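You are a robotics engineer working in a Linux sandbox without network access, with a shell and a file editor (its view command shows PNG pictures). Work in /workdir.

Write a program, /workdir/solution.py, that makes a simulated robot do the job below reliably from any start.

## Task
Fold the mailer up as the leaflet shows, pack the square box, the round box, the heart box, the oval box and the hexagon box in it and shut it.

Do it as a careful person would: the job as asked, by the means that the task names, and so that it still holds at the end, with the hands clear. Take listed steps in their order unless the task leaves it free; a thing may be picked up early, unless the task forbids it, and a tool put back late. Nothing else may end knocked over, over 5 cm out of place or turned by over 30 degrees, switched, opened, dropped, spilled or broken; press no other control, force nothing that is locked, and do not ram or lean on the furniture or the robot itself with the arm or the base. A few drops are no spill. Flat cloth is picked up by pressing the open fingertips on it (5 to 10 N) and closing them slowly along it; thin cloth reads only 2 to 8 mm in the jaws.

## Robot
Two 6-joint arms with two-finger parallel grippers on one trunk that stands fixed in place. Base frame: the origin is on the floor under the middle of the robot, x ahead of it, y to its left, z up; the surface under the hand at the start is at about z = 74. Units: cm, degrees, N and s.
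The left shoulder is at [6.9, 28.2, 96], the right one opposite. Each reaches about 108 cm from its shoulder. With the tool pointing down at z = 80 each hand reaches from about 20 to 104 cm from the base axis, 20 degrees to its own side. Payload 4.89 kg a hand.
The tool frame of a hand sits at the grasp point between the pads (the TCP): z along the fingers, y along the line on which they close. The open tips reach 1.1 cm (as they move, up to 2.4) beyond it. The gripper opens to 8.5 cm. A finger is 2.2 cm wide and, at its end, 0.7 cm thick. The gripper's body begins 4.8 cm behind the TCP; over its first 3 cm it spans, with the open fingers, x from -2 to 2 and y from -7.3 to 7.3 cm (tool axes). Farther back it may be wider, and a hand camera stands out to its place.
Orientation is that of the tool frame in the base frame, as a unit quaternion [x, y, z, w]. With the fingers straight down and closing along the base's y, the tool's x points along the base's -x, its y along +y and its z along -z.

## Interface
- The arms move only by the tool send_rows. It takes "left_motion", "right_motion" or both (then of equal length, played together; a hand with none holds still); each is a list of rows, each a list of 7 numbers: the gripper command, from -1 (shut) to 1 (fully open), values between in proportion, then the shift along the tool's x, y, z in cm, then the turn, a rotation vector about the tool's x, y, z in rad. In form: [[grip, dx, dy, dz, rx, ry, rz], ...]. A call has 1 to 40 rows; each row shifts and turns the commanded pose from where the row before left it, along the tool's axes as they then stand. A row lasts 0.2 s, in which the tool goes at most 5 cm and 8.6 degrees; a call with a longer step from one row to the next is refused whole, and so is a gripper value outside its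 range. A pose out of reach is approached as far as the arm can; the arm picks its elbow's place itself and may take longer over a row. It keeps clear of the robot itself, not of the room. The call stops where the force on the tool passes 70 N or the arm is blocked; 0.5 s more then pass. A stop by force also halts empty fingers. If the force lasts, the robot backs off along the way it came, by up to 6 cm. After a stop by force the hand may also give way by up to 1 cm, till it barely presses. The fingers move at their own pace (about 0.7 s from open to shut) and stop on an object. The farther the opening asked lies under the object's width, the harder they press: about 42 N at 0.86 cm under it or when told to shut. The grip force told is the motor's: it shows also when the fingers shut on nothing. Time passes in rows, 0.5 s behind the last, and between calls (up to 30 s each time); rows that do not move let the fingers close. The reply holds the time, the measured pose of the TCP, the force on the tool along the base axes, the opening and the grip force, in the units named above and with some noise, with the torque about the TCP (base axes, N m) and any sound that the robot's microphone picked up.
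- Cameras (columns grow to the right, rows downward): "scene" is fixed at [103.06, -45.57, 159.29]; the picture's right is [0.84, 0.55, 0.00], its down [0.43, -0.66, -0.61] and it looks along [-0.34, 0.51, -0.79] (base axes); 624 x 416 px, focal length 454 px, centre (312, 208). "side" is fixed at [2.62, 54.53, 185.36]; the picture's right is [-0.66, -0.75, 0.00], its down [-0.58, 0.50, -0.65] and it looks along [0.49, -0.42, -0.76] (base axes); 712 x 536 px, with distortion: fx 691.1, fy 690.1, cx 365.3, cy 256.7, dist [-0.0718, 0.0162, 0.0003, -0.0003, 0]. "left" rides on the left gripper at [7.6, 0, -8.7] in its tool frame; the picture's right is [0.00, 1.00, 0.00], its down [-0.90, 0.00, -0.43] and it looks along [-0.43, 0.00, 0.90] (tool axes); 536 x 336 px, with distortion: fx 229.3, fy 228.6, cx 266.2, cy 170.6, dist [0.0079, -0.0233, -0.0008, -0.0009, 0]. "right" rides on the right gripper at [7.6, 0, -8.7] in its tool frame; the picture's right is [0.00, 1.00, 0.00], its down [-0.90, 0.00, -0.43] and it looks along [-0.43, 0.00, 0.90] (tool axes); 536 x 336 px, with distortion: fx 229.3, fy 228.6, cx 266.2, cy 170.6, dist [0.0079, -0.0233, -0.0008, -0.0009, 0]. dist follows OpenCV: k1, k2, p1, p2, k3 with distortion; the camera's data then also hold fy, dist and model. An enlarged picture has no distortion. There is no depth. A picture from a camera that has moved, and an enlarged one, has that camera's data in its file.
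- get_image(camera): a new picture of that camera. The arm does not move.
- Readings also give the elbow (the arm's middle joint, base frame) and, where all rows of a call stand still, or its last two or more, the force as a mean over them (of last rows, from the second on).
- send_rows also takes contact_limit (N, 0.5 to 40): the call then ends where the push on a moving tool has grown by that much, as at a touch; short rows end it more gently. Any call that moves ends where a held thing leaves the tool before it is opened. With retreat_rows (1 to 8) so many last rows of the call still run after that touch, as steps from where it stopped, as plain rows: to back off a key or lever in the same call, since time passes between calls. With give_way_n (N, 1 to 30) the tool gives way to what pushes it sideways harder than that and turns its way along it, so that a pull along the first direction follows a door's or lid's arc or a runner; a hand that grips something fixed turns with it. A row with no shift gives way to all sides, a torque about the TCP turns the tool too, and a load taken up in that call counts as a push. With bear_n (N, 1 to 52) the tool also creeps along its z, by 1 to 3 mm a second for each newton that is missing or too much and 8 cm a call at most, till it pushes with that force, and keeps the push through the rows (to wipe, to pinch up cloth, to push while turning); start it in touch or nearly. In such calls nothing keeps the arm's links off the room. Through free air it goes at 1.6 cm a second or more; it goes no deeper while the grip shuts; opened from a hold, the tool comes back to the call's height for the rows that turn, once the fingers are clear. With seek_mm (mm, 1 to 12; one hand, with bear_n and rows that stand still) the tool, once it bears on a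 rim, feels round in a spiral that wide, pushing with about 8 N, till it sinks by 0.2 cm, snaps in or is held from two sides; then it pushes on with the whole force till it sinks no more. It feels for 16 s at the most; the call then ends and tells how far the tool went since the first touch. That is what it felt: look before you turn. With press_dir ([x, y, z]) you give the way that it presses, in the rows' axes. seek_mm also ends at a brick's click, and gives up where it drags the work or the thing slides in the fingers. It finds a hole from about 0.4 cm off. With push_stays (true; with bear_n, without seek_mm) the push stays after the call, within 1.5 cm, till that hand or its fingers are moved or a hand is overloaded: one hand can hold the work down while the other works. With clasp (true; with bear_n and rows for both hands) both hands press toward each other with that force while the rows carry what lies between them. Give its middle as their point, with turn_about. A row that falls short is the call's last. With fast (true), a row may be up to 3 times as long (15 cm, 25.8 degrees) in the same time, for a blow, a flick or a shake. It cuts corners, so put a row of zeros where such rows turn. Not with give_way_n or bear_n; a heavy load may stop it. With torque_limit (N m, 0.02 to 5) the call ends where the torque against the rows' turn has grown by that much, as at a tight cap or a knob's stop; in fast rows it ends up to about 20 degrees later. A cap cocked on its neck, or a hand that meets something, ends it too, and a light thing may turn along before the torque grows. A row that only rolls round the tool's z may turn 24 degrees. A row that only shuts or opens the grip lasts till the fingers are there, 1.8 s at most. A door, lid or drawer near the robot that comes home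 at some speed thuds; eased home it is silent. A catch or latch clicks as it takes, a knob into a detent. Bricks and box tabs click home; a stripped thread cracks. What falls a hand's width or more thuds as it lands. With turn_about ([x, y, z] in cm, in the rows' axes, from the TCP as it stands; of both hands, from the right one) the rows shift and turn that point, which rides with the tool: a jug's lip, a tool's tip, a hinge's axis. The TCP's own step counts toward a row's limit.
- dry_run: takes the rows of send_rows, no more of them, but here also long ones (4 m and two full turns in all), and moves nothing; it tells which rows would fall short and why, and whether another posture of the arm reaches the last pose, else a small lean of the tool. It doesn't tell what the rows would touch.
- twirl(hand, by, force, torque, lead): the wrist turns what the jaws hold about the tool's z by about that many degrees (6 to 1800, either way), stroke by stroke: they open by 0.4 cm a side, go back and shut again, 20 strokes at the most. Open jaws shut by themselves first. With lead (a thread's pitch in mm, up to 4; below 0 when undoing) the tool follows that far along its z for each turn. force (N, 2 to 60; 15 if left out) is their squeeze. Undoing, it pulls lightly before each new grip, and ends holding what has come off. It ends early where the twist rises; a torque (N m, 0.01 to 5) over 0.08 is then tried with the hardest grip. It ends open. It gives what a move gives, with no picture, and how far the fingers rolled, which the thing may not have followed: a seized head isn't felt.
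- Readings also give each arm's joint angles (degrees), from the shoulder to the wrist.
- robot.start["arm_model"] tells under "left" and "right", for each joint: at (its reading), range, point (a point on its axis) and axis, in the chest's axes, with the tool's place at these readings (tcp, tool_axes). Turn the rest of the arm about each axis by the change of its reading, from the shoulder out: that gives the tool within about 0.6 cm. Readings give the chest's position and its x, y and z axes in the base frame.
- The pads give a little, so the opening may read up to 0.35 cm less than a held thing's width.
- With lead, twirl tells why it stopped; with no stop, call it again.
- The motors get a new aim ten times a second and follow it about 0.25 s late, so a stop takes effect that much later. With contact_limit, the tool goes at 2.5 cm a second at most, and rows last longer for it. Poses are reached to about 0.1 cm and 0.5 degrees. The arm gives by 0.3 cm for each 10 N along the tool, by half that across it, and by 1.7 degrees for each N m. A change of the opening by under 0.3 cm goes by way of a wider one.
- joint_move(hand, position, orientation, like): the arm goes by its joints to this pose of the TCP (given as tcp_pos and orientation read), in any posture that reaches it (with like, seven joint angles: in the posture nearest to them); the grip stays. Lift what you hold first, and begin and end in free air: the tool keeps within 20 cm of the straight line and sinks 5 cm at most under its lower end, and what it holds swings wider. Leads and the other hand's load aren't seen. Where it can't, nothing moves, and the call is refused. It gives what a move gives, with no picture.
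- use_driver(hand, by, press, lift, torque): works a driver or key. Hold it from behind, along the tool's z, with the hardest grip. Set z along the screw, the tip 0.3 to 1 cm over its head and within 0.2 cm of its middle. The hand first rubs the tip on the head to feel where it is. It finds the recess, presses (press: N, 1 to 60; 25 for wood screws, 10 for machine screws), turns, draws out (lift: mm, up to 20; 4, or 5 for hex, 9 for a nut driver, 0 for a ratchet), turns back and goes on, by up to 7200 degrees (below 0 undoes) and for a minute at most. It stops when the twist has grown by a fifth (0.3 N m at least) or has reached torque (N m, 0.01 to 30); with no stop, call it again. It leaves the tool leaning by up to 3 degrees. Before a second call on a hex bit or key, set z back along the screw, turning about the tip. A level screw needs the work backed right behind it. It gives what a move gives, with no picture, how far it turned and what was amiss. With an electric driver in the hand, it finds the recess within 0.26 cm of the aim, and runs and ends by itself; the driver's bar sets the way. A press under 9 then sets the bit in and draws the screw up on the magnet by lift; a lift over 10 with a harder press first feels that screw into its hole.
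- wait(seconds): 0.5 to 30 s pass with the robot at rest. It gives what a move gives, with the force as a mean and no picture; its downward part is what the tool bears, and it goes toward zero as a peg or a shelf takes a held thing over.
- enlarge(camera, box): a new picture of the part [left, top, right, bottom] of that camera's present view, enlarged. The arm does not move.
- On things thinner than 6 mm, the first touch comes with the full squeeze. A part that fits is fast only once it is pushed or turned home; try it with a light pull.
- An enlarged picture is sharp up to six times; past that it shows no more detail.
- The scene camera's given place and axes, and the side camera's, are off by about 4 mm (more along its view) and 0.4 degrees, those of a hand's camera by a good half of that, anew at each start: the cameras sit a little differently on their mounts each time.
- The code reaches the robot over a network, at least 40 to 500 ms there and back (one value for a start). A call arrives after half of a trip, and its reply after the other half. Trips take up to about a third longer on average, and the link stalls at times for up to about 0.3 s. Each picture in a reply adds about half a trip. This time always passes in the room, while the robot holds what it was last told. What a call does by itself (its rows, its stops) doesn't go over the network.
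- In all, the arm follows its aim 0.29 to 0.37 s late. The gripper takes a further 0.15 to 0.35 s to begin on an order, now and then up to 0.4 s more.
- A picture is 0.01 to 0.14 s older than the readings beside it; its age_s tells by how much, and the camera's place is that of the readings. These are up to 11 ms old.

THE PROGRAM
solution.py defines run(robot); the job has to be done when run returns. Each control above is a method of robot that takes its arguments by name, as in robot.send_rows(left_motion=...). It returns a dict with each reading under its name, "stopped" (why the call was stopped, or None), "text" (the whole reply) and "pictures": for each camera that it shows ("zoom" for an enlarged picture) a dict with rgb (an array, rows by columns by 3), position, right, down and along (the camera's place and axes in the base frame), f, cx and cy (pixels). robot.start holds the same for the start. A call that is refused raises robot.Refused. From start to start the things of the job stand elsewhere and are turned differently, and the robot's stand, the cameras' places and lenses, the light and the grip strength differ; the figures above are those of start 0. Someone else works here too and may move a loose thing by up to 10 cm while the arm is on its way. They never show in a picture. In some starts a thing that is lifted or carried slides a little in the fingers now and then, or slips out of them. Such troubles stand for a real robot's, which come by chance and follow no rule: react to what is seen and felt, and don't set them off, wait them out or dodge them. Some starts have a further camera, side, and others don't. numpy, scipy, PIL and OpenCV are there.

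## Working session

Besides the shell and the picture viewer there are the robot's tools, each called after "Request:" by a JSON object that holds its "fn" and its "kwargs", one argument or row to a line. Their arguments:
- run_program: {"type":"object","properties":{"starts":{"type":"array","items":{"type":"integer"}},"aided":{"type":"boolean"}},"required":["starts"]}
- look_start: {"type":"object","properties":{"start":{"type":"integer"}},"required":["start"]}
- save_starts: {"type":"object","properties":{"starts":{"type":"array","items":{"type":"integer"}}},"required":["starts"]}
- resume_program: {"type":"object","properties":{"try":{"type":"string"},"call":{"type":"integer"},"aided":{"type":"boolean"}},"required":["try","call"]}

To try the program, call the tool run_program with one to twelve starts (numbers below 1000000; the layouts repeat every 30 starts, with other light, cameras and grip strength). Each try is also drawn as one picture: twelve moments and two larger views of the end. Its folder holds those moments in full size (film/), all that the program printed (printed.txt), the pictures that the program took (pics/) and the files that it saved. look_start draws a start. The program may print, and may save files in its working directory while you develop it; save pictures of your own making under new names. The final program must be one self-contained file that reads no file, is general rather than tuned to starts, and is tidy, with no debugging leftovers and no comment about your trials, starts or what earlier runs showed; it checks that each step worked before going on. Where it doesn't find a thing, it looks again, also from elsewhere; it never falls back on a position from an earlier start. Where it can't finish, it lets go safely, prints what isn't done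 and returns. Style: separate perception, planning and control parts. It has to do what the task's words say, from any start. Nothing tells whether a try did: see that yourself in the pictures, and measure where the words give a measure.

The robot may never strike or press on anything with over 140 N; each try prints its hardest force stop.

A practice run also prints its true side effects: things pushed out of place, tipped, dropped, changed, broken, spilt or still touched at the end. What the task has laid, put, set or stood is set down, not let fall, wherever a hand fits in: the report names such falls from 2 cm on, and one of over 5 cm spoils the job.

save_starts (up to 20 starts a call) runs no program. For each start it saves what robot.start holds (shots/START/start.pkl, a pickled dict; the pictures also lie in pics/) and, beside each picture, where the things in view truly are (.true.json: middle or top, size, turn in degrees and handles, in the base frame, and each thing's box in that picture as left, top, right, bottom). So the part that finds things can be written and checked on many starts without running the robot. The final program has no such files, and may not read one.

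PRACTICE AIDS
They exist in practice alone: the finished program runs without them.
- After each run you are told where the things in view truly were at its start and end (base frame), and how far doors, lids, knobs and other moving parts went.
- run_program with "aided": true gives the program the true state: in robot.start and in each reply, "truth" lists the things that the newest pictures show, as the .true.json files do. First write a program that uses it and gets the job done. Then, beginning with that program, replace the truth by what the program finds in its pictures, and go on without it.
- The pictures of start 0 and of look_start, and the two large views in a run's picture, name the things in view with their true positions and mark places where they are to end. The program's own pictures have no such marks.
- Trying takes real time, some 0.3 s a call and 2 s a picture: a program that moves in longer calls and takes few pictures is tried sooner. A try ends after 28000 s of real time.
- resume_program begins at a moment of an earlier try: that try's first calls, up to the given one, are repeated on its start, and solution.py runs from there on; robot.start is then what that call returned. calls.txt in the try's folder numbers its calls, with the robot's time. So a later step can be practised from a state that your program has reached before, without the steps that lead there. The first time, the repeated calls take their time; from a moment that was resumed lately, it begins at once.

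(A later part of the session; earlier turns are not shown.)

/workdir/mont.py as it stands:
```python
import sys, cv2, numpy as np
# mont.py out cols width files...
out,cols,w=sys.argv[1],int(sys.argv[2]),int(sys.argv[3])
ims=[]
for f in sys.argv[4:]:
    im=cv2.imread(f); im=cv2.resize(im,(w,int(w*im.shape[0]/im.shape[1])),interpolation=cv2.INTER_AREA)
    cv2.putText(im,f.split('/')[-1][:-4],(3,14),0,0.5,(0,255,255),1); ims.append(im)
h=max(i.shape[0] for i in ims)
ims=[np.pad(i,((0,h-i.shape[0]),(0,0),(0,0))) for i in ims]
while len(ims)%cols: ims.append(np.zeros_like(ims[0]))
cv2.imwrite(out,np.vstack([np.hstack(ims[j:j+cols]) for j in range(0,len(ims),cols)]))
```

Request:
{"fn": "run_program", "kwargs": {
  "starts": [5],
  "aided": true
}}

```text
start 5: the program ran to its end; ended at 137 s after 47 calls; force stops 0; side effects: none; picture: runs/013_start5/film.png
truly, at the start (base frame, cm): mailer middle [73.7, -2.5, 74.1], turned 0.0 degrees; square box middle [66.2, -36.5, 75.5], turned -59.0 degrees; mailer inside top [73.7, -2.3, 74.3], turned 0.0 degrees; round box middle [92.2, 17.1, 75.5], turned 73.0 degrees; heart box middle [89.2, -29.6, 75.3], turned 21.0 degrees; oval box middle [83.8, 35.6, 75.4], turned -90.0 degrees; hexagon box middle [74.8, -29.4, 75.5], turned 115.0 degrees; mailer left lid wing middle [63.5, 15.7, 74.1], turned to 0.0 degrees (shut 90.0, open 0.0); mailer lid flap middle [73.7, 23.7, 74.1], turned to 0.0 degrees (shut 90.0, open 0.0); mailer lid middle [73.7, 15.5, 74.1], turned to 0.0 degrees (shut 90.0, open 0.0); mailer left back ear middle [62.5, 6.7, 74.1], turned to 0.0 degrees (shut 90.0, open 0.0); mailer inner wall middle [73.7, -16.4, 74.1], turned to 0.0 degrees (shut 90.0, open 0.0); mailer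 wall top middle [73.7, -14.1, 74.1], turned to -0.0 degrees (shut 90.0, open 0.0); mailer back wall middle [73.7, 6.8, 74.1], turned to -0.0 degrees (shut 90.0, open 0.0); mailer front wall middle [73.7, -11.7, 74.1], turned to -0.0 degrees (shut 90.0, open 0.0); mailer left front ear middle [62.5, -11.8, 74.1], turned to -0.0 degrees (shut 90.0, open 0.0)
truly, at the end (base frame, cm): mailer middle [70.5, -8.2, 74.1], turned 0.0 degrees; square box middle [66.2, -36.5, 75.5], turned -59.0 degrees; mailer inside top [70.5, -8.0, 74.3], turned 0.0 degrees; round box middle [92.2, 17.1, 75.5], turned 73.0 degrees; heart box middle [89.2, -29.6, 75.3], turned 21.0 degrees; oval box middle [83.8, 35.6, 75.4], turned -90.0 degrees; hexagon box middle [74.8, -29.4, 75.5], turned 115.0 degrees; mailer right back ear middle [78.0, -0.8, 76.8], turned to 78.6 degrees (shut 90.0, open 0.0); mailer back wall middle [70.4, 1.1, 74.1], turned to 0.0 degrees (shut 90.0, open 0.0); mailer right side middle [80.3, -8.1, 76.1], turned to 72.1 degrees (shut 90.0, open 0.0); mailer right lid wing middle [80.6, 10.1, 74.2], turned to 0.2 degrees (shut 90.0, open 0.0); mailer lid middle [70.4, 9.8, 74.2], turned to 0.0 degrees (shut 90.0, open 0.0); mailer inner wall middle [70.6, -22.1, 74.2], turned to -0.0 degrees (shut 90.0, open 0.0); mailer wall top middle [70.6, -19.8, 74.2], turned to -0.0 degrees (shut 90.0, open 0.0); mailer right front ear middle [77.9, -15.5, 76.9], turned to 76.2 degrees (shut 90.0, open 0.0); mailer front wall middle [70.5, -17.4, 74.2], turned to 0.1 degrees (shut 90.0, open 0.0)
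truly, parts that move: mailer left lid wing turns from 90 (shut) to 0 (open) degrees: 0 at the start, 0 to 0.3 on the way, 0.3 at the end; mailer lid flap turns from 90 (shut) to 0 (open) degrees: 0 at the start, 0 to 0.3 on the way, 0.3 at the end; mailer lid turns from 90 (shut) to 0 (open) degrees: 0 at the start, -0.2 to 0 on the way, 0 at the end; mailer left back ear turns from 90 (shut) to 0 (open) degrees: 0 at the start, 0 to 0.3 on the way, 0.3 at the end; mailer inner wall turns from 90 (shut) to 0 (open) degrees: 0 at the start, 0 to 0 on the way, -0 at the end; mailer wall top turns from 90 (shut) to 0 (open) degrees: -0 at the start, -0 to -0 on the way, -0 at the end; mailer back wall turns from 90 (shut) to 0 (open) degrees: -0 at the start, -0 to 0.3 on the way, 0 at the end; mailer front wall turns from 90 (shut) to 0 (open) degrees: -0 at the start, -0 to 0.1 on the way, 0.1 at the end
-0.03  0.05 -0.09] re=0.1 F=[-0.7  1.1  0. ] o=0.01 
    lbe=0.3 ls=0.3 rbe=0.2 rfe=0.0 rs=74.0 [0.  0.  0.1] 0.0 0
[22] t=52.3 r p=[-14.33   1.37   2.42] err=[-0.28 -0.08  0.03] re=0.5 F=[-7.1  0.8  0.5] o=0.01 
    lbe=0.3 lfe=0.0 ls=0.2 rbe=0.2 rs=74.0 [0.  0.  0.1] 0.0 0
[23] t=53.7 r p=[-14.3    1.37   2.42] err=[-0.41 -0.08  0.03] re=0.7 F=[-10.8  -0.9   2.3] o=0.01 
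    lbe=0.3 lfe=0.0 ls=0.2 rbe=0.2 rs=74.0 [0.  0.  0.1] 0.0 0
[24] t=57.3 r p=[-13.03   1.45   4.68] err=[ 0.09 -0.   -0.01] re=0.2 F=[ 0.1  0.3 -0.6] o=0.01 
    lbe=0.3 lfe=0.0 ls=0.4 rbe=0.2 rs=74.0 [0.  0.  0.1] 0.0 0
[25] t=59.0 r p=[-14.83   1.44   2.49] err=[ 0.02 -0.01 -0.05] re=0.2 F=[ 0.1 -0.2 -0.2] o=0.01 
    lbe=0.3 lfe=0.0 ls=0.4 rbe=0.2 rs=74.0 [0.  0.  0.1] 0.0 0
[27] t=68.3 r p=[-7.76 -0.56  4.99] err=[ 0.11 -0.01 -0.08] re=0.2 F=[-0.5  0.5  0.3] o=0.01 
    lbe=0.3 lfe=0.0 ls=1.1 rbe=0.2 rs=74.0 [ 0.1 -0.1  0.1] 0.0 0
[28] t=70.7 r p=[-12.81  -0.68   8.63] err=[ 0.2  -0.13  0.09] re=0.2 F=[-0.5  0.6 -0.5] o=0.01 
    lbe=0.3 lfe=0.0 ls=1.1 rbe=0.2 rs=74.0 [ 0.1 -0.1  0.1] 0.0 0
[30] t=82.5 r p=[-6.16 -5.79  3.94] err=[0.15 0.   0.02] re=0.3 F=[-0.2 -1.4  0.1] o=0.01 
    lbe=0.3 lfe=0.0 ls=1.1 rbe=0.2 rs=74.0 [ 0.1 -0.1  0.1] 0.0 0
[31] t=85.4 r p=[ -7.15 -10.31  10.94] err=[ 0.06 -0.08  0.02] re=0.3 F=[-0.6 -0.1  0.6] o=0.01 
    lbe=0.3 lfe=0.0 ls=1.1 rbe=0.2 rs=74.0 [ 0.1 -0.1  0.1] 0.0 0
[33] t=95.8 r p=[ 6.28 -5.94  4.  ] err=[-0.03 -0.15  0.08] re=0.3 F=[-1.3 -0.8  0.2] o=0.01 
    lbe=0.3 rbe=0.2 rfe=133.3 rs=71.7 [ 0.1 -0.1  0.1] 0.0 0
[34] t=98.6 r p=[  7.3  -10.24  10.93] err=[ 0.09 -0.01  0.01] re=0.3 F=[0.6 0.6 0.4] o=0.01 
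    lbe=0.3 ls=1.1 rbe=0.2 rfe=76.3 rs=71.7 [ 0.1 -0.1  0.1] 0.0 0
hold 2 [-0.9  1.6 19. ] [ 0.14 -2.11  0.69]
[41] t=118.4 l p=[-6.42  5.76  3.95] err=[-0.11 -0.03  0.03] re=0.2 F=[1.4 0.3 0.1] o=0.0 
    lbe=0.3 lfe=0.0 ls=1.1 rfe=76.2 rs=71.7 [-0.1  0.1  0.1] 0.0 0
[42] t=121.2 l p=[-7.24 10.21 10.93] err=[-0.03 -0.02  0.01] re=0.2 F=[-0.6 -0.5  0.1] o=0.0 
    lbe=0.3 lfe=0.0 ls=1.1 rfe=76.2 rs=71.7 [-0.1  0.1  0.1] 0.0 0
[44] t=131.6 l p=[6.26 5.88 4.06] err=[-0.05  0.09  0.14] re=0.2 F=[-1.5  0.4  0.1] o=0.0 
    lfe=0.0 ls=1.1 rbe=137.2 rfe=76.2 rs=72.1 [-0.1  0.1  0.1] 0.0 0
[45] t=134.4 l p=[ 7.25 10.21 10.89] err=[ 0.04 -0.02 -0.03] re=0.2 F=[-0.9 -0.4 -0.2] o=0.0 
    lfe=0.0 ls=1.1 rbe=78.6 rfe=76.2 rs=72.1 [-0.1  0.1  0.1] 0.0 0
    bw=0.0 fw=0.1 iw=-0.0 l=0.0 rbe=78.6 rfe=76.2 rlw=0.2 rs=72.1 wt=-0.0 [-0.1  0.   0.1] 0.0 0
```

```bash
cd /workdir; head -c 1800 runs/013_start5/printed.txt; python3 mont.py pics/m.png 2 624 $(ls runs/013_start5/pics/*.png | tail -2)
```

```text
located [73.7 -2.5 74. ] 0.0
[2] t=5.2 l p=[-0.01 18.77  2.88] err=[-0.01 -0.01  0.41] re=0.2 F=[-2.1 -0.4  9.8] o=0.0 
[2] t=5.2 r p=[ 0.02 -2.73  2.89] err=[0.02 0.05 0.42] re=0.3 F=[-2.3 -0.5  9.4] o=0.0 
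    rs=0.0 [0.  0.  0.1] 0.0 0
[3] t=9.1 l p=[ 0.22 18.96  2.88] err=[0.22 0.18 0.41] re=0.6 F=[ 1.6  4.5 10.1] o=0.0 
[3] t=9.1 r p=[ 0.14 -2.78  2.9 ] err=[0.14 0.   0.43] re=0.6 F=[1.3 3.3 7.8] o=0.0 
    lfe=0.0 ls=0.2 [1.6 1.8 0.1] 0.0 0
[4] t=10.5 l p=[ 0.17 18.78 10.72] err=[ 0.17 -0.    0.1 ] re=0.2 F=[ 0.6 -0.7  0.5] o=0.0 
[4] t=10.5 r p=[ 0.05 -2.84 10.58] err=[ 0.05 -0.06 -0.04] re=0.1 F=[ 0.  -0.1 -0.8] o=0.0 
    lfe=0.0 ls=0.2 [1.6 1.8 0.2] 0.0 0
located [70.6 -8.2 74. ] 0.0
hold 3 [-2.   0.8 36.4] [-0.03  4.48  0.68]
[13] t=27.3 r p=[14.31  1.46  2.45] err=[0.26 0.01 0.06] re=0.5 F=[ 7.5  1.1 -1.4] o=0.01 
    lbe=0.3 ls=0.2 rbe=0.2 rfe=0.0 rs=1.1 [0.  0.  0.1] 0.0 0
[14] t=28.8 r p=[14.3   1.46  2.49] err=[0.39 0.01 0.1 ] re=0.8 F=[8.7 0.5 0.3] o=0.01 
    lbe=0.3 ls=0.3 rbe=0.2 rfe=0.0 rs=1.7 [0.  0.  0.1] 0.0 0
[15] t=30.2 r p=[14.28  1.46  2.5 ] err=[0.49 0.01 0.11] re=0.8 F=[10.9  0.9  0.5] o=0.01 
    lbe=0.3 ls=0.3 rbe=0.2 rfe=0.0 rs=1.7 [0.  0.  0.1] 0.0 0
[16] t=33.8 r p=[13.33  1.45  4.86] err=[ 0.29 -0.    0.23] re=0.7 F=[9.1 0.8 1.7] o=0.01 
    lbe=0.3 ls=0.3 rbe=0.2 rfe=0.0 rs=38.0 [0.  0.  0.1] 0.0 0
[17] t=35.4 r p=[14.89  1.45  2.54] err=[ 0.04 -0.   -0.  ] re=0.2 F=[-0.5  0.7  0.2] o=0.01 
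    lbe=0.3 ls=0.3 rbe=0.2 rfe=0.0 rs=15.5 [0.  0.  0.1] 0.0 0
[19] t=44.6 r p=[ 7.99 -0.61  5.25] err=[ 0.12 -0.06  0.18] re=0.4 F=[ 3.1 -1.   1.4] o=0.01 
    lbe=0.3 ls=0.3 rbe=0.2 rfe=0.0 rs=129.3 [0.  0.  0.1] 0.0 0
[20] t=47.1 r p=[12.98 -0.5   8.45] err=[-0.03  0.05 -0.09] re=0.1 F=[-0.7  1.1  0. ] o=0.01 
    lbe=0.3 ls=0.3 rbe=0.2 rfe=0.0
```

View /workdir/pics/m.png

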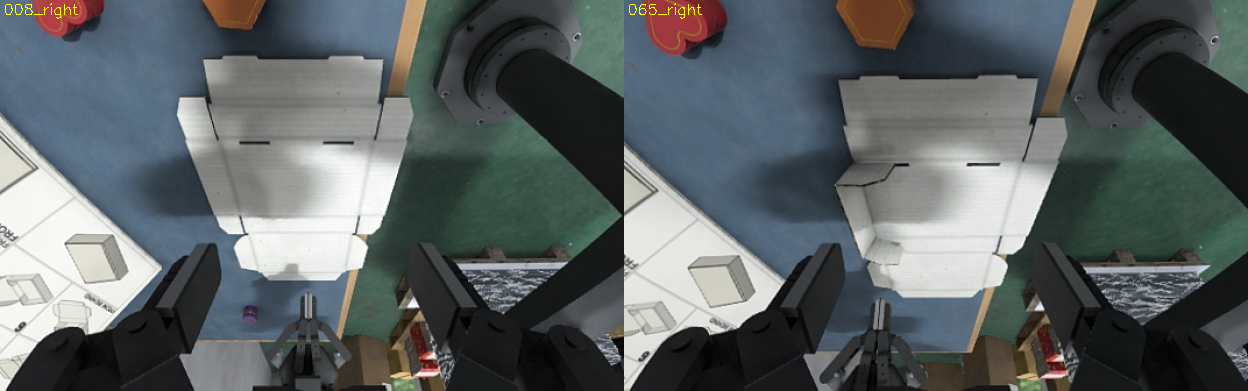

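```bash
cd /workdir; ls; ls dev runs; cat dev/lib0.py dev/lib1.py dev/e4.py
```

```text
dev
mont.py
pics
runs
shots
solution.py
start0
tmp1.py
tmp2.py
dev:
camu.py
e1.py
e2.py
e3.py
e4.py
e5.py
lib0.py
lib1.py

runs:
002_start0
003_start3
004_start5
005_start5
006_start5
007_start5
008_start5
009_start5
010_start5
011_start5
012_start5
013_start5
import time
import numpy as np, cv2
from scipy.spatial.transform import Rotation as Rot
np.set_printoptions(precision=2,suppress=True,linewidth=200)
def rot(axis,deg):
    a=np.array(axis,float); return Rot.from_rotvec(a/np.linalg.norm(a)*np.radians(deg)).as_matrix()
X,Y,Z=np.eye(3)
DOWN=np.diag([-1.,1,-1])
class Arms:
    def __init__(s,robot):
        s.r=robot; s.last=robot.start; s.p={}; s.R={}; s.g={}; s.n=0; s.M=np.eye(3); s.c=np.zeros(3); s.watch=None; s.strict=True; s.truth=None
        for h in('left','right'):
            s.sync(h); s.g[h]=float(np.clip(s.last[h+'_opening']/4.25-1,-1,1))
    def loc(s,p): return s.M.T@(p-s.c)
    def W(s,x,y,z): return s.c+s.M@[x,y,z]
    def meas(s,h): return np.array(s.last[h+'_tcp_pos']),Rot.from_quat(s.last[h+'_orientation']).as_matrix()
    def sync(s,h): s.p[h],s.R[h]=s.meas(h)
    def F(s,h): return np.array(s.last[h+'_wrist_force'])
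    def dense(s,h,way,step,turn):
        out=[]; p,R,g=s.p[h],s.R[h],s.g[h]
        for w in way:
            p1=p if w[0] is None else np.array(w[0],float); R1=R if len(w)<2 or w[1] is None else w[1]; g=g if len(w)<3 or w[2] is None else w[2]
            rv=Rot.from_matrix(R.T@R1).as_rotvec()
            n=max(1,int(np.ceil(max(np.linalg.norm(p1-p)/step,np.degrees(np.linalg.norm(rv))/turn)-1e-6)))
            for i in range(1,n+1): out.append((p+(p1-p)*i/n,R@Rot.from_rotvec(rv*i/n).as_matrix(),g))
            p,R=p1,R1
        return out
    def go(s,left=None,right=None,step=4.,turn=8.,say=True,**kw):
        P={h:s.dense(h,w,step,turn) for h,w in(('left',left),('right',right)) if w}
        n=max(map(len,P.values()))
        for h in P: P[h]+= [P[h][-1]]*(n-len(P[h]))
        for k in range(0,n,40):
            a={}
            for h in P:
                rows=[]
                for p,R,g in P[h][k:k+40]:
                    rows.append([float(g),*map(float,s.R[h].T@(p-s.p[h])),*map(float,Rot.from_matrix(s.R[h].T@R).as_rotvec())])
                    s.p[h],s.R[h],s.g[h]=p,R,g
                a[h+'_motion']=rows
            t=time.time(); s.last=s.r.send_rows(**a,**kw); s.n+=1
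            if say:
                for h in P:
                    p,R=s.meas(h)
                    print(f"[{s.n}] t={s.last['t']:.1f} {h[0]} p={s.loc(p)} err={s.M.T@(p-s.p[h])} re={np.degrees(np.linalg.norm(Rot.from_matrix(R@s.R[h].T).as_rotvec())):.1f} F={s.M.T@s.F(h)} o={s.last[h+'_opening']}", [l[:260] for l in s.last['text'].split('\n') if not l.startswith(('left_','right_','t:','chest','left joints allow','right joints allow'))] or '')
                if s.watch: s.angles(s.last.get('truth'),s.watch)
            msg=[l[:300] for l in s.last['text'].split('\n') if not l.startswith(('left_','right_','t:','chest','left joints allow','right joints allow'))]
            if msg and not say: print(f'[{s.n}]',msg)
            for h in P:
                e=np.linalg.norm(s.meas(h)[0]-s.p[h])
                if e>.55+np.linalg.norm(s.F(h))/16 and not s.last['stopped']:
                    print('SHORT',h,s.loc(s.meas(h)[0]),s.loc(s.p[h]))
                    if s.strict: raise RuntimeError('short')
                    s.sync(h)
            if s.last['stopped']:
                for h in P: s.sync(h)
                break
        return s.last
    def dry(s,h,way):
        rows=[]; p,R=s.p[h],s.R[h]
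        for w in way:
            rows.append([-1.,*map(float,R.T@(w[0]-p)),*map(float,Rot.from_matrix(R.T@w[1]).as_rotvec())]); p,R=w[0],w[1]
        s.n+=1; r=s.r.dry_run(**{h+'_motion':rows}); return r
    def pic(s,cam):
        s.n+=1; r=s.r.get_image(camera=cam); s.truth=r.get('truth'); return r['pictures'][cam]
    def zoom(s,cam,P,half=15):
        c=s.cams[cam]; d=np.array(P)-c['position']; z=d@c['along']; u=d@c['right']/z*c['f']+c['cx']; v=d@c['down']/z*c['f']+c['cy']; k=half/z*c['f']
        H,W=c['rgb'].shape[:2]
        s.n+=1; r=s.r.enlarge(camera=cam,box=[max(0,int(u-k)),max(0,int(v-k*.67)),min(W,int(u+k)),min(H,int(v+k*.67))]); s.truth=r.get('truth'); return r['pictures']['zoom']
    def angles(s,truth=None,only=None):
        T=truth or s.truth or []
        print('   ',' '.join(sorted(''.join(w[0] for w in t['name'].split()[1:])+'='+str(t['now']) for t in T if 'now' in t and (not only or any(o in t['name'] for o in only)))),*[f"{s.loc(np.array(t['centre']))} {t['yaw']} {t['tilt']}" for t in T if t['name']=='mailer'])
TIP=2.39; HW=1.1
sind=lambda a:np.sin(np.radians(a)); cosd=lambda a:np.cos(np.radians(a))
V=lambda *a:np.array(a,float)
class Job(Arms):
    def setup(s):
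        s.cams={k:v for k,v in s.r.start['pictures'].items()}
        s.LID,s.FRONT='left','right'
    def locate(s,cam=None):
        if cam: s.pic(cam); T=s.truth
        else: T=s.last['truth']
        T={t['name']:t for t in T}
        m=T['mailer']; s.c=V(*m['centre'][:2],74); yaw=m['yaw']
        for n in('mailer lid','mailer back wall','mailer front wall','mailer wall top'):
            if n in T and abs(T[n]['now'])<60:
                d=np.array(T[n]['centre'][:2])-s.c[:2]
                if np.hypot(*d)>15: yaw=np.degrees(np.arctan2(d[1],d[0]))-90; break
        s.M=rot(Z,yaw); print('located',s.c,yaw)
    def ori(s,cam,lean=None,deg=0):
        x=V(cam[0],cam[1],0); x/=np.linalg.norm(x); z=-Z
        if deg:
            Q=rot(np.cross(Z,V(lean[0],lean[1],0)),deg); x,z=Q@x,Q@z
        x,z=s.M@x,s.M@z
        return np.c_[x,np.cross(z,x),z]
    def at(s,q,R,pt=(0,0,TIP),g=None): return (s.W(*q)-R@np.array(pt,float),R,g)
    def mv(s,h,way,**kw): return s.go(**{h:way},**kw)
    def still(s,h,n=2,**kw): return s.mv(h,[(None,)]*n,**kw)
    def tip(s,h): p,R=s.meas(h); return s.loc(p+R@[0,0,TIP])
    def up(s,h,z=9):
        q=s.loc(s.p[h]+s.R[h]@[0,0,TIP]); return (s.p[h]+Z*max(0,z-q[2]),)
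    def hold(s,h,xy,side,deg=25,z=.3,force=40):
        R=s.ori((0,side),(0,side),deg); pt=(HW,0,TIP)
        s.mv(h,[s.up(h),s.at((*xy,9),R,pt,-1),s.at((*xy,z+1),R,pt)],say=0)
        s.mv(h,[s.at((*xy,z-force/50),R,pt),(None,),(None,)],step=.7,say=0)
        for i in range(4):
            e=s.F(h)-force*Z
            if abs(e[2])<force*.15 and np.hypot(*e[:2])<4: break
            s.mv(h,[(s.p[h]+e/[50,50,33],),(None,),(None,)],say=0)
        print('hold',i,s.M.T@s.F(h),s.tip(h))
    def low(s,R,lead=None):
        """tip point: middle of the lowest edge, or low corner on the face that looks along lead (mailer frame)"""
        Q=s.M.T@R; sg=lambda v:0 if abs(v)<.02 else np.sign(v)
        px=-sg(Q[2,0])*HW; py=-sg(Q[2,1])*.75
        if lead is not None: px=np.sign(Q[:,0]@lead)*HW
        return V(px,py,TIP)
    def lift(s,h,H,n,L,R,top=38,pre=13):
        H,n=V(*H,0),V(*n,0); pt=s.low(R,-n); e=lambda r,z: s.at(H+n*r+Z*z,R,pt)
        s.mv(h,[s.up(h),e(L+.9,9)[:2]+(-1,),e(L+.9,1)],say=0)
        s.mv(h,[e(L+.7,-.05),e(L+.2,-.05),e(L-.3,-.05),(None,),(None,)],step=.5)
        r=L-.3
        for i in range(3):
            f=s.F(h)@s.M@n
            if abs(f-pre)<3: break
            r+=np.clip((f-pre)/38,-.3,.3); s.mv(h,[e(r,-.05),(None,),(None,)])
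        s.mv(h,[e(r*cosd(a),.0+r*sind(a)) for a in np.linspace(0,top,8)]+[(None,)]*6,step=.4)
        s.mv(h,[e(L+.5,r*sind(top)),e(L+.5,.1)],step=1.5)
    def fold(s,h,H,n,L,R,deg,hold=4,a0=22):
        H,n=V(*H,0),V(*n,0); pt=s.low(R,-n); e=lambda r,z: s.at(H+n*(r-.2)+Z*z,R,pt)
        P=lambda a,z: e(L*cosd(a)+.15*sind(a),z)
        r=L-.8
        Q=lambda a: e(r*cosd(a)+.15*sind(a),.15+r*sind(a)-.15*cosd(a))
        way=[P(a0,.2),P(35,.27*L),P(45,.44*L),P(55,.58*L),P(70,.68*L)]+[Q(a) for a in np.linspace(90,deg,int((deg-90)/8)+2)]
        s.mv(h,way,step=.6,say=0); s.mv(h,[(None,)]*int(hold*5-3))
        s.mv(h,[Q(a) for a in np.linspace(deg,90,4)]+[e(L*.6,L-.6),e(L*.6+.5,L+2)],step=1.5)
    def ear(s,h,sx,sy,R,deg=140,hold=4):
        H=V(sx*9.65,sy*6.85,0); r=3.7; Q=s.M.T@R
        def e(a,r=r):
            u=V(-sx*sind(a),sy*cosd(a),0); n=V(sx*cosd(a),sy*sind(a),0)
            pt=V(-np.clip(3*n@Q[:,0],-1,1)*HW,-np.clip(3*n@Q[:,1],-1,1)*.85,TIP)
            return s.at(H+u*r+n*.15+Z*1.9,R,pt)
        p=e(0); o=s.M@V(sx*1.5,0,0)
        s.mv(h,[s.up(h),(p[0]+o+Z*7.4,R,-1),(p[0]+o,)],say=0)
        s.mv(h,[e(a) for a in np.linspace(0,deg,15)]+[(None,)]*int(hold*5),step=1)
        s.mv(h,[e(a) for a in np.linspace(deg,65,5)]+[(e(65)[0]+Z*7,)],step=1.5)
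    def drag(s,c1,yaw1):
        L,F=s.LID,s.FRONT; c0=s.c.copy(); y0=np.degrees(np.arctan2(s.M[1,0],s.M[0,0]))
        def both(z):
            o={}
            for h,y,sd in((F,-3,-1),(L,19,1)):
                R=s.ori((0,sd),(0,sd),20); o[h]=s.at((0,y,z),R,s.low(R),-1)
            return o
        s.go(**{h:[both(8)[h],both(1)[h]] for h in(L,F)},say=0)
        s.go(**{h:[both(-.15)[h],(None,),(None,)] for h in(L,F)},step=.6)
        W={L:[],F:[]}
        for t in np.linspace(0,1,16)[1:]:
            s.c=c0+(c1-c0)*t; s.M=rot(Z,y0+(yaw1-y0)*t)
            for h,w in both(-.15).items(): W[h].append(w)
        s.go(**W,step=1.2)
        s.go(**{h:[both(8)[h]] for h in(L,F)})
def run(robot):
    A=Job(robot); A.setup(); A.locate()
    L,F=A.LID,A.FRONT
    A.watch=['side','ear']
    A.drag(V(69,-10,74),0)
    A.go(**{F:[A.at((0,-12,20),A.ori((0,-1),(0,-1),20),g=1)]},say=0); A.locate(F)
    A.hold(L,(0,5.5),1)
    R=A.ori((-1,0),(0,-1),30)
    for sx in(1,-1):
        A.lift(F,(sx*9.15,2),(sx,0),4.1,R)
        A.fold(F,(sx*9.15,0),(sx,0),4.1,R,134)
    for sx in(-1,1): A.ear(F,sx,-1,A.ori((0,-1),(0,-1),15))
    A.mv(L,[A.up(L),A.at((0,16,12),A.ori((0,1)))],say=0)
    A.hold(F,(0,-3),-1,force=20)
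    for sx in(-1,1): A.ear(L,sx,1,A.ori((0,1),(0,1),15))
    A.mv(F,[A.up(F),A.at((0,-14,16),A.ori((0,-1),(0,-1),20),g=1)],say=0); A.pic(F); A.angles()
```

```bash
cd /workdir; ls runs/013_start5 runs/013_start5/film runs/013_start5/pics; cat runs/013_start5/printed.txt; cat runs/013_start5/calls.txt | cut -c1-150; cat dev/e5.py
```

```text
runs/013_start5:
calls.txt
film
film.png
pics
printed.txt
solution.py

runs/013_start5/film:
00_0s.png
01_11s.png
02_16s.png
03_34s.png
04_47s.png
05_59s.png
06_68s.png
07_83s.png
08_96s.png
09_110s.png
10_118s.png
11_137s.png

runs/013_start5/pics:
000_left.json
000_left.png
000_right.json
000_right.png
000_scene.json
000_scene.png
000_side.json
000_side.png
008_right.json
008_right.png
065_right.json
065_right.png
located [73.7 -2.5 74. ] 0.0
[2] t=5.2 l p=[-0.01 18.77  2.88] err=[-0.01 -0.01  0.41] re=0.2 F=[-2.1 -0.4  9.8] o=0.0 
[2] t=5.2 r p=[ 0.02 -2.73  2.89] err=[0.02 0.05 0.42] re=0.3 F=[-2.3 -0.5  9.4] o=0.0 
    rs=0.0 [0.  0.  0.1] 0.0 0
[3] t=9.1 l p=[ 0.22 18.96  2.88] err=[0.22 0.18 0.41] re=0.6 F=[ 1.6  4.5 10.1] o=0.0 
[3] t=9.1 r p=[ 0.14 -2.78  2.9 ] err=[0.14 0.   0.43] re=0.6 F=[1.3 3.3 7.8] o=0.0 
    lfe=0.0 ls=0.2 [1.6 1.8 0.1] 0.0 0
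[4] t=10.5 l p=[ 0.17 18.78 10.72] err=[ 0.17 -0.    0.1 ] re=0.2 F=[ 0.6 -0.7  0.5] o=0.0 
[4] t=10.5 r p=[ 0.05 -2.84 10.58] err=[ 0.05 -0.06 -0.04] re=0.1 F=[ 0.  -0.1 -0.8] o=0.0 
    lfe=0.0 ls=0.2 [1.6 1.8 0.2] 0.0 0
located [70.6 -8.2 74. ] 0.0
hold 3 [-2.   0.8 36.4] [-0.03  4.48  0.68]
[13] t=27.3 r p=[14.31  1.46  2.45] err=[0.26 0.01 0.06] re=0.5 F=[ 7.5  1.1 -1.4] o=0.01 
    lbe=0.3 ls=0.2 rbe=0.2 rfe=0.0 rs=1.1 [0.  0.  0.1] 0.0 0
[14] t=28.8 r p=[14.3   1.46  2.49] err=[0.39 0.01 0.1 ] re=0.8 F=[8.7 0.5 0.3] o=0.01 
    lbe=0.3 ls=0.3 rbe=0.2 rfe=0.0 rs=1.7 [0.  0.  0.1] 0.0 0
[15] t=30.2 r p=[14.28  1.46  2.5 ] err=[0.49 0.01 0.11] re=0.8 F=[10.9  0.9  0.5] o=0.01 
    lbe=0.3 ls=0.3 rbe=0.2 rfe=0.0 rs=1.7 [0.  0.  0.1] 0.0 0
[16] t=33.8 r p=[13.33  1.45  4.86] err=[ 0.29 -0.    0.23] re=0.7 F=[9.1 0.8 1.7] o=0.01 
    lbe=0.3 ls=0.3 rbe=0.2 rfe=0.0 rs=38.0 [0.  0.  0.1] 0.0 0
[17] t=35.4 r p=[14.89  1.45  2.54] err=[ 0.04 -0.   -0.  ] re=0.2 F=[-0.5  0.7  0.2] o=0.01 
    lbe=0.3 ls=0.3 rbe=0.2 rfe=0.0 rs=15.5 [0.  0.  0.1] 0.0 0
[19] t=44.6 r p=[ 7.99 -0.61  5.25] err=[ 0.12 -0.06  0.18] re=0.4 F=[ 3.1 -1.   1.4] o=0.01 
    lbe=0.3 ls=0.3 rbe=0.2 rfe=0.0 rs=129.3 [0.  0.  0.1] 0.0 0
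[20] t=47.1 r p=[12.98 -0.5   8.45] err=[-0.03  0.05 -0.09] re=0.1 F=[-0.7  1.1  0. ] o=0.01 
    lbe=0.3 ls=0.3 rbe=0.2 rfe=0.0 rs=74.0 [0.  0.  0.1] 0.0 0
[22] t=52.3 r p=[-14.33   1.37   2.42] err=[-0.28 -0.08  0.03] re=0.5 F=[-7.1  0.8  0.5] o=0.01 
    lbe=0.3 lfe=0.0 ls=0.2 rbe=0.2 rs=74.0 [0.  0.  0.1] 0.0 0
[23] t=53.7 r p=[-14.3    1.37   2.42] err=[-0.41 -0.08  0.03] re=0.7 F=[-10.8  -0.9   2.3] o=0.01 
    lbe=0.3 lfe=0.0 ls=0.2 rbe=0.2 rs=74.0 [0.  0.  0.1] 0.0 0
[24] t=57.3 r p=[-13.03   1.45   4.68] err=[ 0.09 -0.   -0.01] re=0.2 F=[ 0.1  0.3 -0.6] o=0.01 
    lbe=0.3 lfe=0.0 ls=0.4 rbe=0.2 rs=74.0 [0.  0.  0.1] 0.0 0
[25] t=59.0 r p=[-14.83   1.44   2.49] err=[ 0.02 -0.01 -0.05] re=0.2 F=[ 0.1 -0.2 -0.2] o=0.01 
    lbe=0.3 lfe=0.0 ls=0.4 rbe=0.2 rs=74.0 [0.  0.  0.1] 0.0 0
[27] t=68.3 r p=[-7.76 -0.56  4.99] err=[ 0.11 -0.01 -0.08] re=0.2 F=[-0.5  0.5  0.3] o=0.01 
    lbe=0.3 lfe=0.0 ls=1.1 rbe=0.2 rs=74.0 [ 0.1 -0.1  0.1] 0.0 0
[28] t=70.7 r p=[-12.81  -0.68   8.63] err=[ 0.2  -0.13  0.09] re=0.2 F=[-0.5  0.6 -0.5] o=0.01 
    lbe=0.3 lfe=0.0 ls=1.1 rbe=0.2 rs=74.0 [ 0.1 -0.1  0.1] 0.0 0
[30] t=82.5 r p=[-6.16 -5.79  3.94] err=[0.15 0.   0.02] re=0.3 F=[-0.2 -1.4  0.1] o=0.01 
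    lbe=0.3 lfe=0.0 ls=1.1 rbe=0.2 rs=74.0 [ 0.1 -0.1  0.1] 0.0 0
[31] t=85.4 r p=[ -7.15 -10.31  10.94] err=[ 0.06 -0.08  0.02] re=0.3 F=[-0.6 -0.1  0.6] o=0.01 
    lbe=0.3 lfe=0.0 ls=1.1 rbe=0.2 rs=74.0 [ 0.1 -0.1  0.1] 0.0 0
[33] t=95.8 r p=[ 6.28 -5.94  4.  ] err=[-0.03 -0.15  0.08] re=0.3 F=[-1.3 -0.8  0.2] o=0.01 
    lbe=0.3 rbe=0.2 rfe=133.3 rs=71.7 [ 0.1 -0.1  0.1] 0.0 0
[34] t=98.6 r p=[  7.3  -10.24  10.93] err=[ 0.09 -0.01  0.01] re=0.3 F=[0.6 0.6 0.4] o=0.01 
    lbe=0.3 ls=1.1 rbe=0.2 rfe=76.3 rs=71.7 [ 0.1 -0.1  0.1] 0.0 0
hold 2 [-0.9  1.6 19. ] [ 0.14 -2.11  0.69]
[41] t=118.4 l p=[-6.42  5.76  3.95] err=[-0.11 -0.03  0.03] re=0.2 F=[1.4 0.3 0.1] o=0.0 
    lbe=0.3 lfe=0.0 ls=1.1 rfe=76.2 rs=71.7 [-0.1  0.1  0.1] 0.0 0
[42] t=121.2 l p=[-7.24 10.21 10.93] err=[-0.03 -0.02  0.01] re=0.2 F=[-0.6 -0.5  0.1] o=0.0 
    lbe=0.3 lfe=0.0 ls=1.1 rfe=76.2 rs=71.7 [-0.1  0.1  0.1] 0.0 0
[44] t=131.6 l p=[6.26 5.88 4.06] err=[-0.05  0.09  0.14] re=0.2 F=[-1.5  0.4  0.1] o=0.0 
    lfe=0.0 ls=1.1 rbe=137.2 rfe=76.2 rs=72.1 [-0.1  0.1  0.1] 0.0 0
[45] t=134.4 l p=[ 7.25 10.21 10.89] err=[ 0.04 -0.02 -0.03] re=0.2 F=[-0.9 -0.4 -0.2] o=0.0 
    lfe=0.0 ls=1.1 rbe=78.6 rfe=76.2 rs=72.1 [-0.1  0.1  0.1] 0.0 0
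    bw=0.0 fw=0.1 iw=-0.0 l=0.0 rbe=78.6 rfe=76.2 rlw=0.2 rs=72.1 wt=-0.0 [-0.1  0.   0.1] 0.0 0
1 3.6 s send_rows
2 5.2 s send_rows
3 9.1 s send_rows
4 10.5 s send_rows
5 12.1 s send_rows
6 12.3 s get_image
7 14.4 s send_rows
8 16.2 s send_rows
9 17.6 s send_rows
10 19.0 s send_rows
11 20.4 s send_rows
12 25.1 s send_rows
13 27.3 s send_rows
14 28.8 s send_rows
15 30.2 s send_rows
16 33.8 s send_rows
17 35.4 s send_rows
18 40.4 s send_rows
19 44.6 s send_rows
20 47.1 s send_rows
21 50.1 s send_rows
22 52.3 s send_rows
23 53.7 s send_rows
24 57.3 s send_rows
25 59.0 s send_rows
26 64.1 s send_rows
27 68.3 s send_rows
28 70.7 s send_rows
29 74.5 s send_rows
30 82.5 s send_rows
31 85.4 s send_rows
32 87.8 s send_rows
33 95.8 s send_rows
34 98.6 s send_rows
35 100.8 s send_rows
36 103.7 s send_rows
37 105.3 s send_rows
38 106.8 s send_rows
39 108.2 s send_rows
40 110.4 s send_rows
41 118.4 s send_rows
42 121.2 s send_rows
43 123.6 s send_rows
44 131.6 s send_rows
45 134.4 s send_rows
46 136.7 s send_rows
47 136.8 s get_image
def run(robot):
    A=Job(robot); A.setup(); A.c=V(73.7,-2.5,74)
    L,F=A.LID,A.FRONT
    print(A.tip(L),A.tip(F))
    R=A.ori((-1,0))
    for y in (1.5,0,-1,-2):
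        r=A.dry(F,[A.at((15.2,y,9),R),A.at((15.2,y,5),R),A.at((15.2,y,0.5),R),A.at((12,y,2),R),A.at((10,y,2),R),A.at((7.8,y,2.5),R)]); print(y,{k:v for k,v in r.items() if k not in('truth',) and not k.startswith(('left_','right_'))})
    A.strict=False
    A.mv(F,[A.at((15.2,1.5,9),R)]);A.mv(F,[A.at((15.2,1.5,1),R)]);A.pic('scene');A.pic('side')
```

View /workdir/start0/pics/000_scene.png

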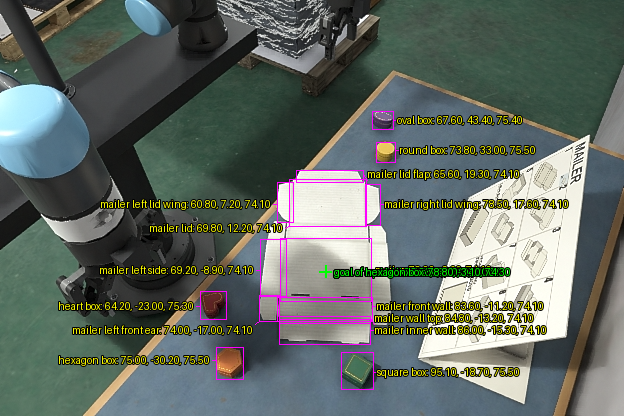

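View /workdir/start0/pics/000_side.png

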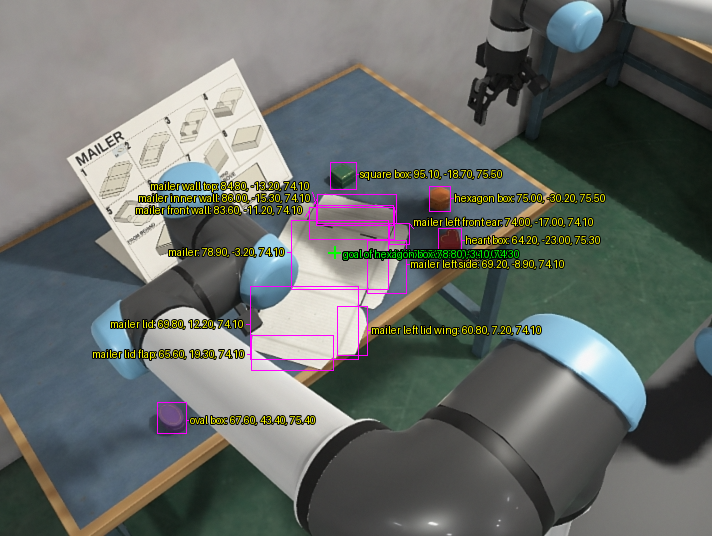

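```bash
cd /workdir; ls runs/002_start0/pics runs/003_start3/pics runs/004_start5/pics | grep png; ls pics; cat shots/0/pics/000_scene.true.json | head -c 5000
```

```text
000_left.png
000_right.png
000_scene.png
000_side.png
001_zoom.png
002_zoom.png
003_zoom.png
004_zoom.png
005_zoom.png
000_left.png
000_right.png
000_scene.png
000_side.png
001_zoom.png
002_zoom.png
003_zoom.png
004_zoom.png
005_zoom.png
006_zoom.png
007_zoom.png
008_zoom.png
009_zoom.png
010_zoom.png
000_left.png
000_right.png
000_scene.png
000_side.png
002_left.png
004_left.png
007_left.png
017_zoom.png
018_zoom.png
020_scene.png
m.png
m2.png
starts0.png
starts12.png
starts18.png
starts6.png
{"time_s": 0.0, "things": [{"name": "mailer", "centre": [78.9, -3.2, 74.1], "size": [18.3, 14.3, 0.3], "yaw": 31.0, "tilt": 0, "foot_top_z": [74.0, 74.3], "box": [280, 238, 371, 301]}, {"name": "square box", "centre": [95.1, -18.7, 75.5], "size": [4.2, 4.2, 3.0], "yaw": -179.0, "tilt": 0, "foot_top_z": [74.0, 77.0], "box": [341, 352, 373, 389]}, {"name": "mailer inside", "top": [78.8, -3.1, 74.3], "size": [15.6, 10.6], "yaw": 31.0}, {"name": "round box", "centre": [73.8, 33.0, 75.5], "size": [4.4, 4.4, 3.0], "yaw": -81.0, "tilt": 0, "foot_top_z": [74.0, 77.0], "box": [376, 142, 395, 162]}, {"name": "heart box", "centre": [64.2, -23.0, 75.3], "size": [5.0, 4.6, 2.6], "yaw": -85.0, "tilt": 0, "foot_top_z": [74.0, 76.6], "box": [200, 291, 226, 319]}, {"name": "oval box", "centre": [67.6, 43.4, 75.4], "size": [5.4, 3.6, 2.8], "yaw": 8.0, "tilt": 0, "foot_top_z": [74.0, 76.8], "box": [372, 111, 393, 129]}, {"name": "hexagon box", "centre": [75.0, -30.2, 75.5], "size": [5.0, 4.3, 3.0], "yaw": 77.0, "tilt": 0, "foot_top_z": [74.0, 77.0], "box": [216, 347, 243, 379]}, {"name": "mailer lid flap", "centre": [65.6, 19.3, 74.1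], "handles": [[65.1, 20.1, 74.1]], "moves": "turns", "axis": [0.86, 0.51, 0.0], "pivot": [66.4, 17.9, 74.1], "now": 0.0, "shut_open": [90.0, 0.0], "box": [296, 170, 363, 182]}, {"name": "mailer left front ear", "centre": [74.0, -17.0, 74.1], "handles": [[75.7, -18.3, 74.1]], "moves": "turns", "axis": [-0.86, -0.51, 0.0], "pivot": [72.6, -14.8, 74.1], "now": -0.0, "shut_open": [90.0, 0.0], "box": [259, 295, 279, 321]}, {"name": "mailer lid", "centre": [69.8, 12.2, 74.1], "moves": "turns", "axis": [0.86, 0.51, 0.0], "pivot": [73.2, 6.5, 74.1], "now": -0.0, "shut_open": [90.0, 0.0], "box": [289, 179, 366, 226]}, {"name": "mailer right lid wing", "centre": [78.5, 17.6, 74.1], "handles": [[78.8, 18.9, 74.1]], "moves": "turns", "axis": [0.51, -0.86, 0.0], "pivot": [77.3, 16.6, 74.1], "now": 0.0, "shut_open": [90.0, 0.0], "box": [365, 184, 380, 225]}, {"name": "mailer left lid wing", "centre": [60.8, 7.2, 74.1], "handles": [[59.5, 7.5, 74.1]], "moves": "turns", "axis": [-0.51, 0.86, 0.0], "pivot": [62.3, 7.8, 74.1], "now": 0.0, "shut_open": [90.0, 0.0], "box": [277, 182, 293, 222]}, {"name": "mailer left side", "centre": [69.2, -8.9, 74.1], "moves": "turns", "axis": [-0.51, 0.86, 0.0], "pivot": [71.0, -7.9, 74.1], "now": 0.0, "shut_open": [90.0, 0.0], "box": [260, 239, 286, 296]}, {"name": "mailer inner wall", "centre": [86.0, -15.3, 74.1], "handles": [[86.6, -16.3, 74.1]], "moves": "turns", "axis": [-0.86, -0.51, 0.0], "pivot": [84.9, -13.5, 74.1], "now": 0.0, "shut_open": [90.0, 0.0], "box": [279, 319, 370, 344]}, {"name": "mailer wall top", "centre": [84.8, -13.2, 74.1], "moves": "turns", "axis": [-0.86, -0.51, 0.0], "pivot": [84.6, -12.9, 74.1], "now": -0.0, "shut_open": [90.0, 0.0], "box": [279, 316, 370, 323]}, {"name": "mailer front wall", "centre": [83.6, -11.2, 74.1],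 "moves": "turns", "axis": [-0.86, -0.51, 0.0], "pivot": [82.5, -9.4, 74.1], "now": -0.0, "shut_open": [90.0, 0.0], "box": [277, 297, 372, 321]}]}
```

```bash
cd /workdir; python3 mont.py pics/m.png 3 620 runs/002_start0/pics/00[1-5]_zoom.png
```

```text
(no output)
```

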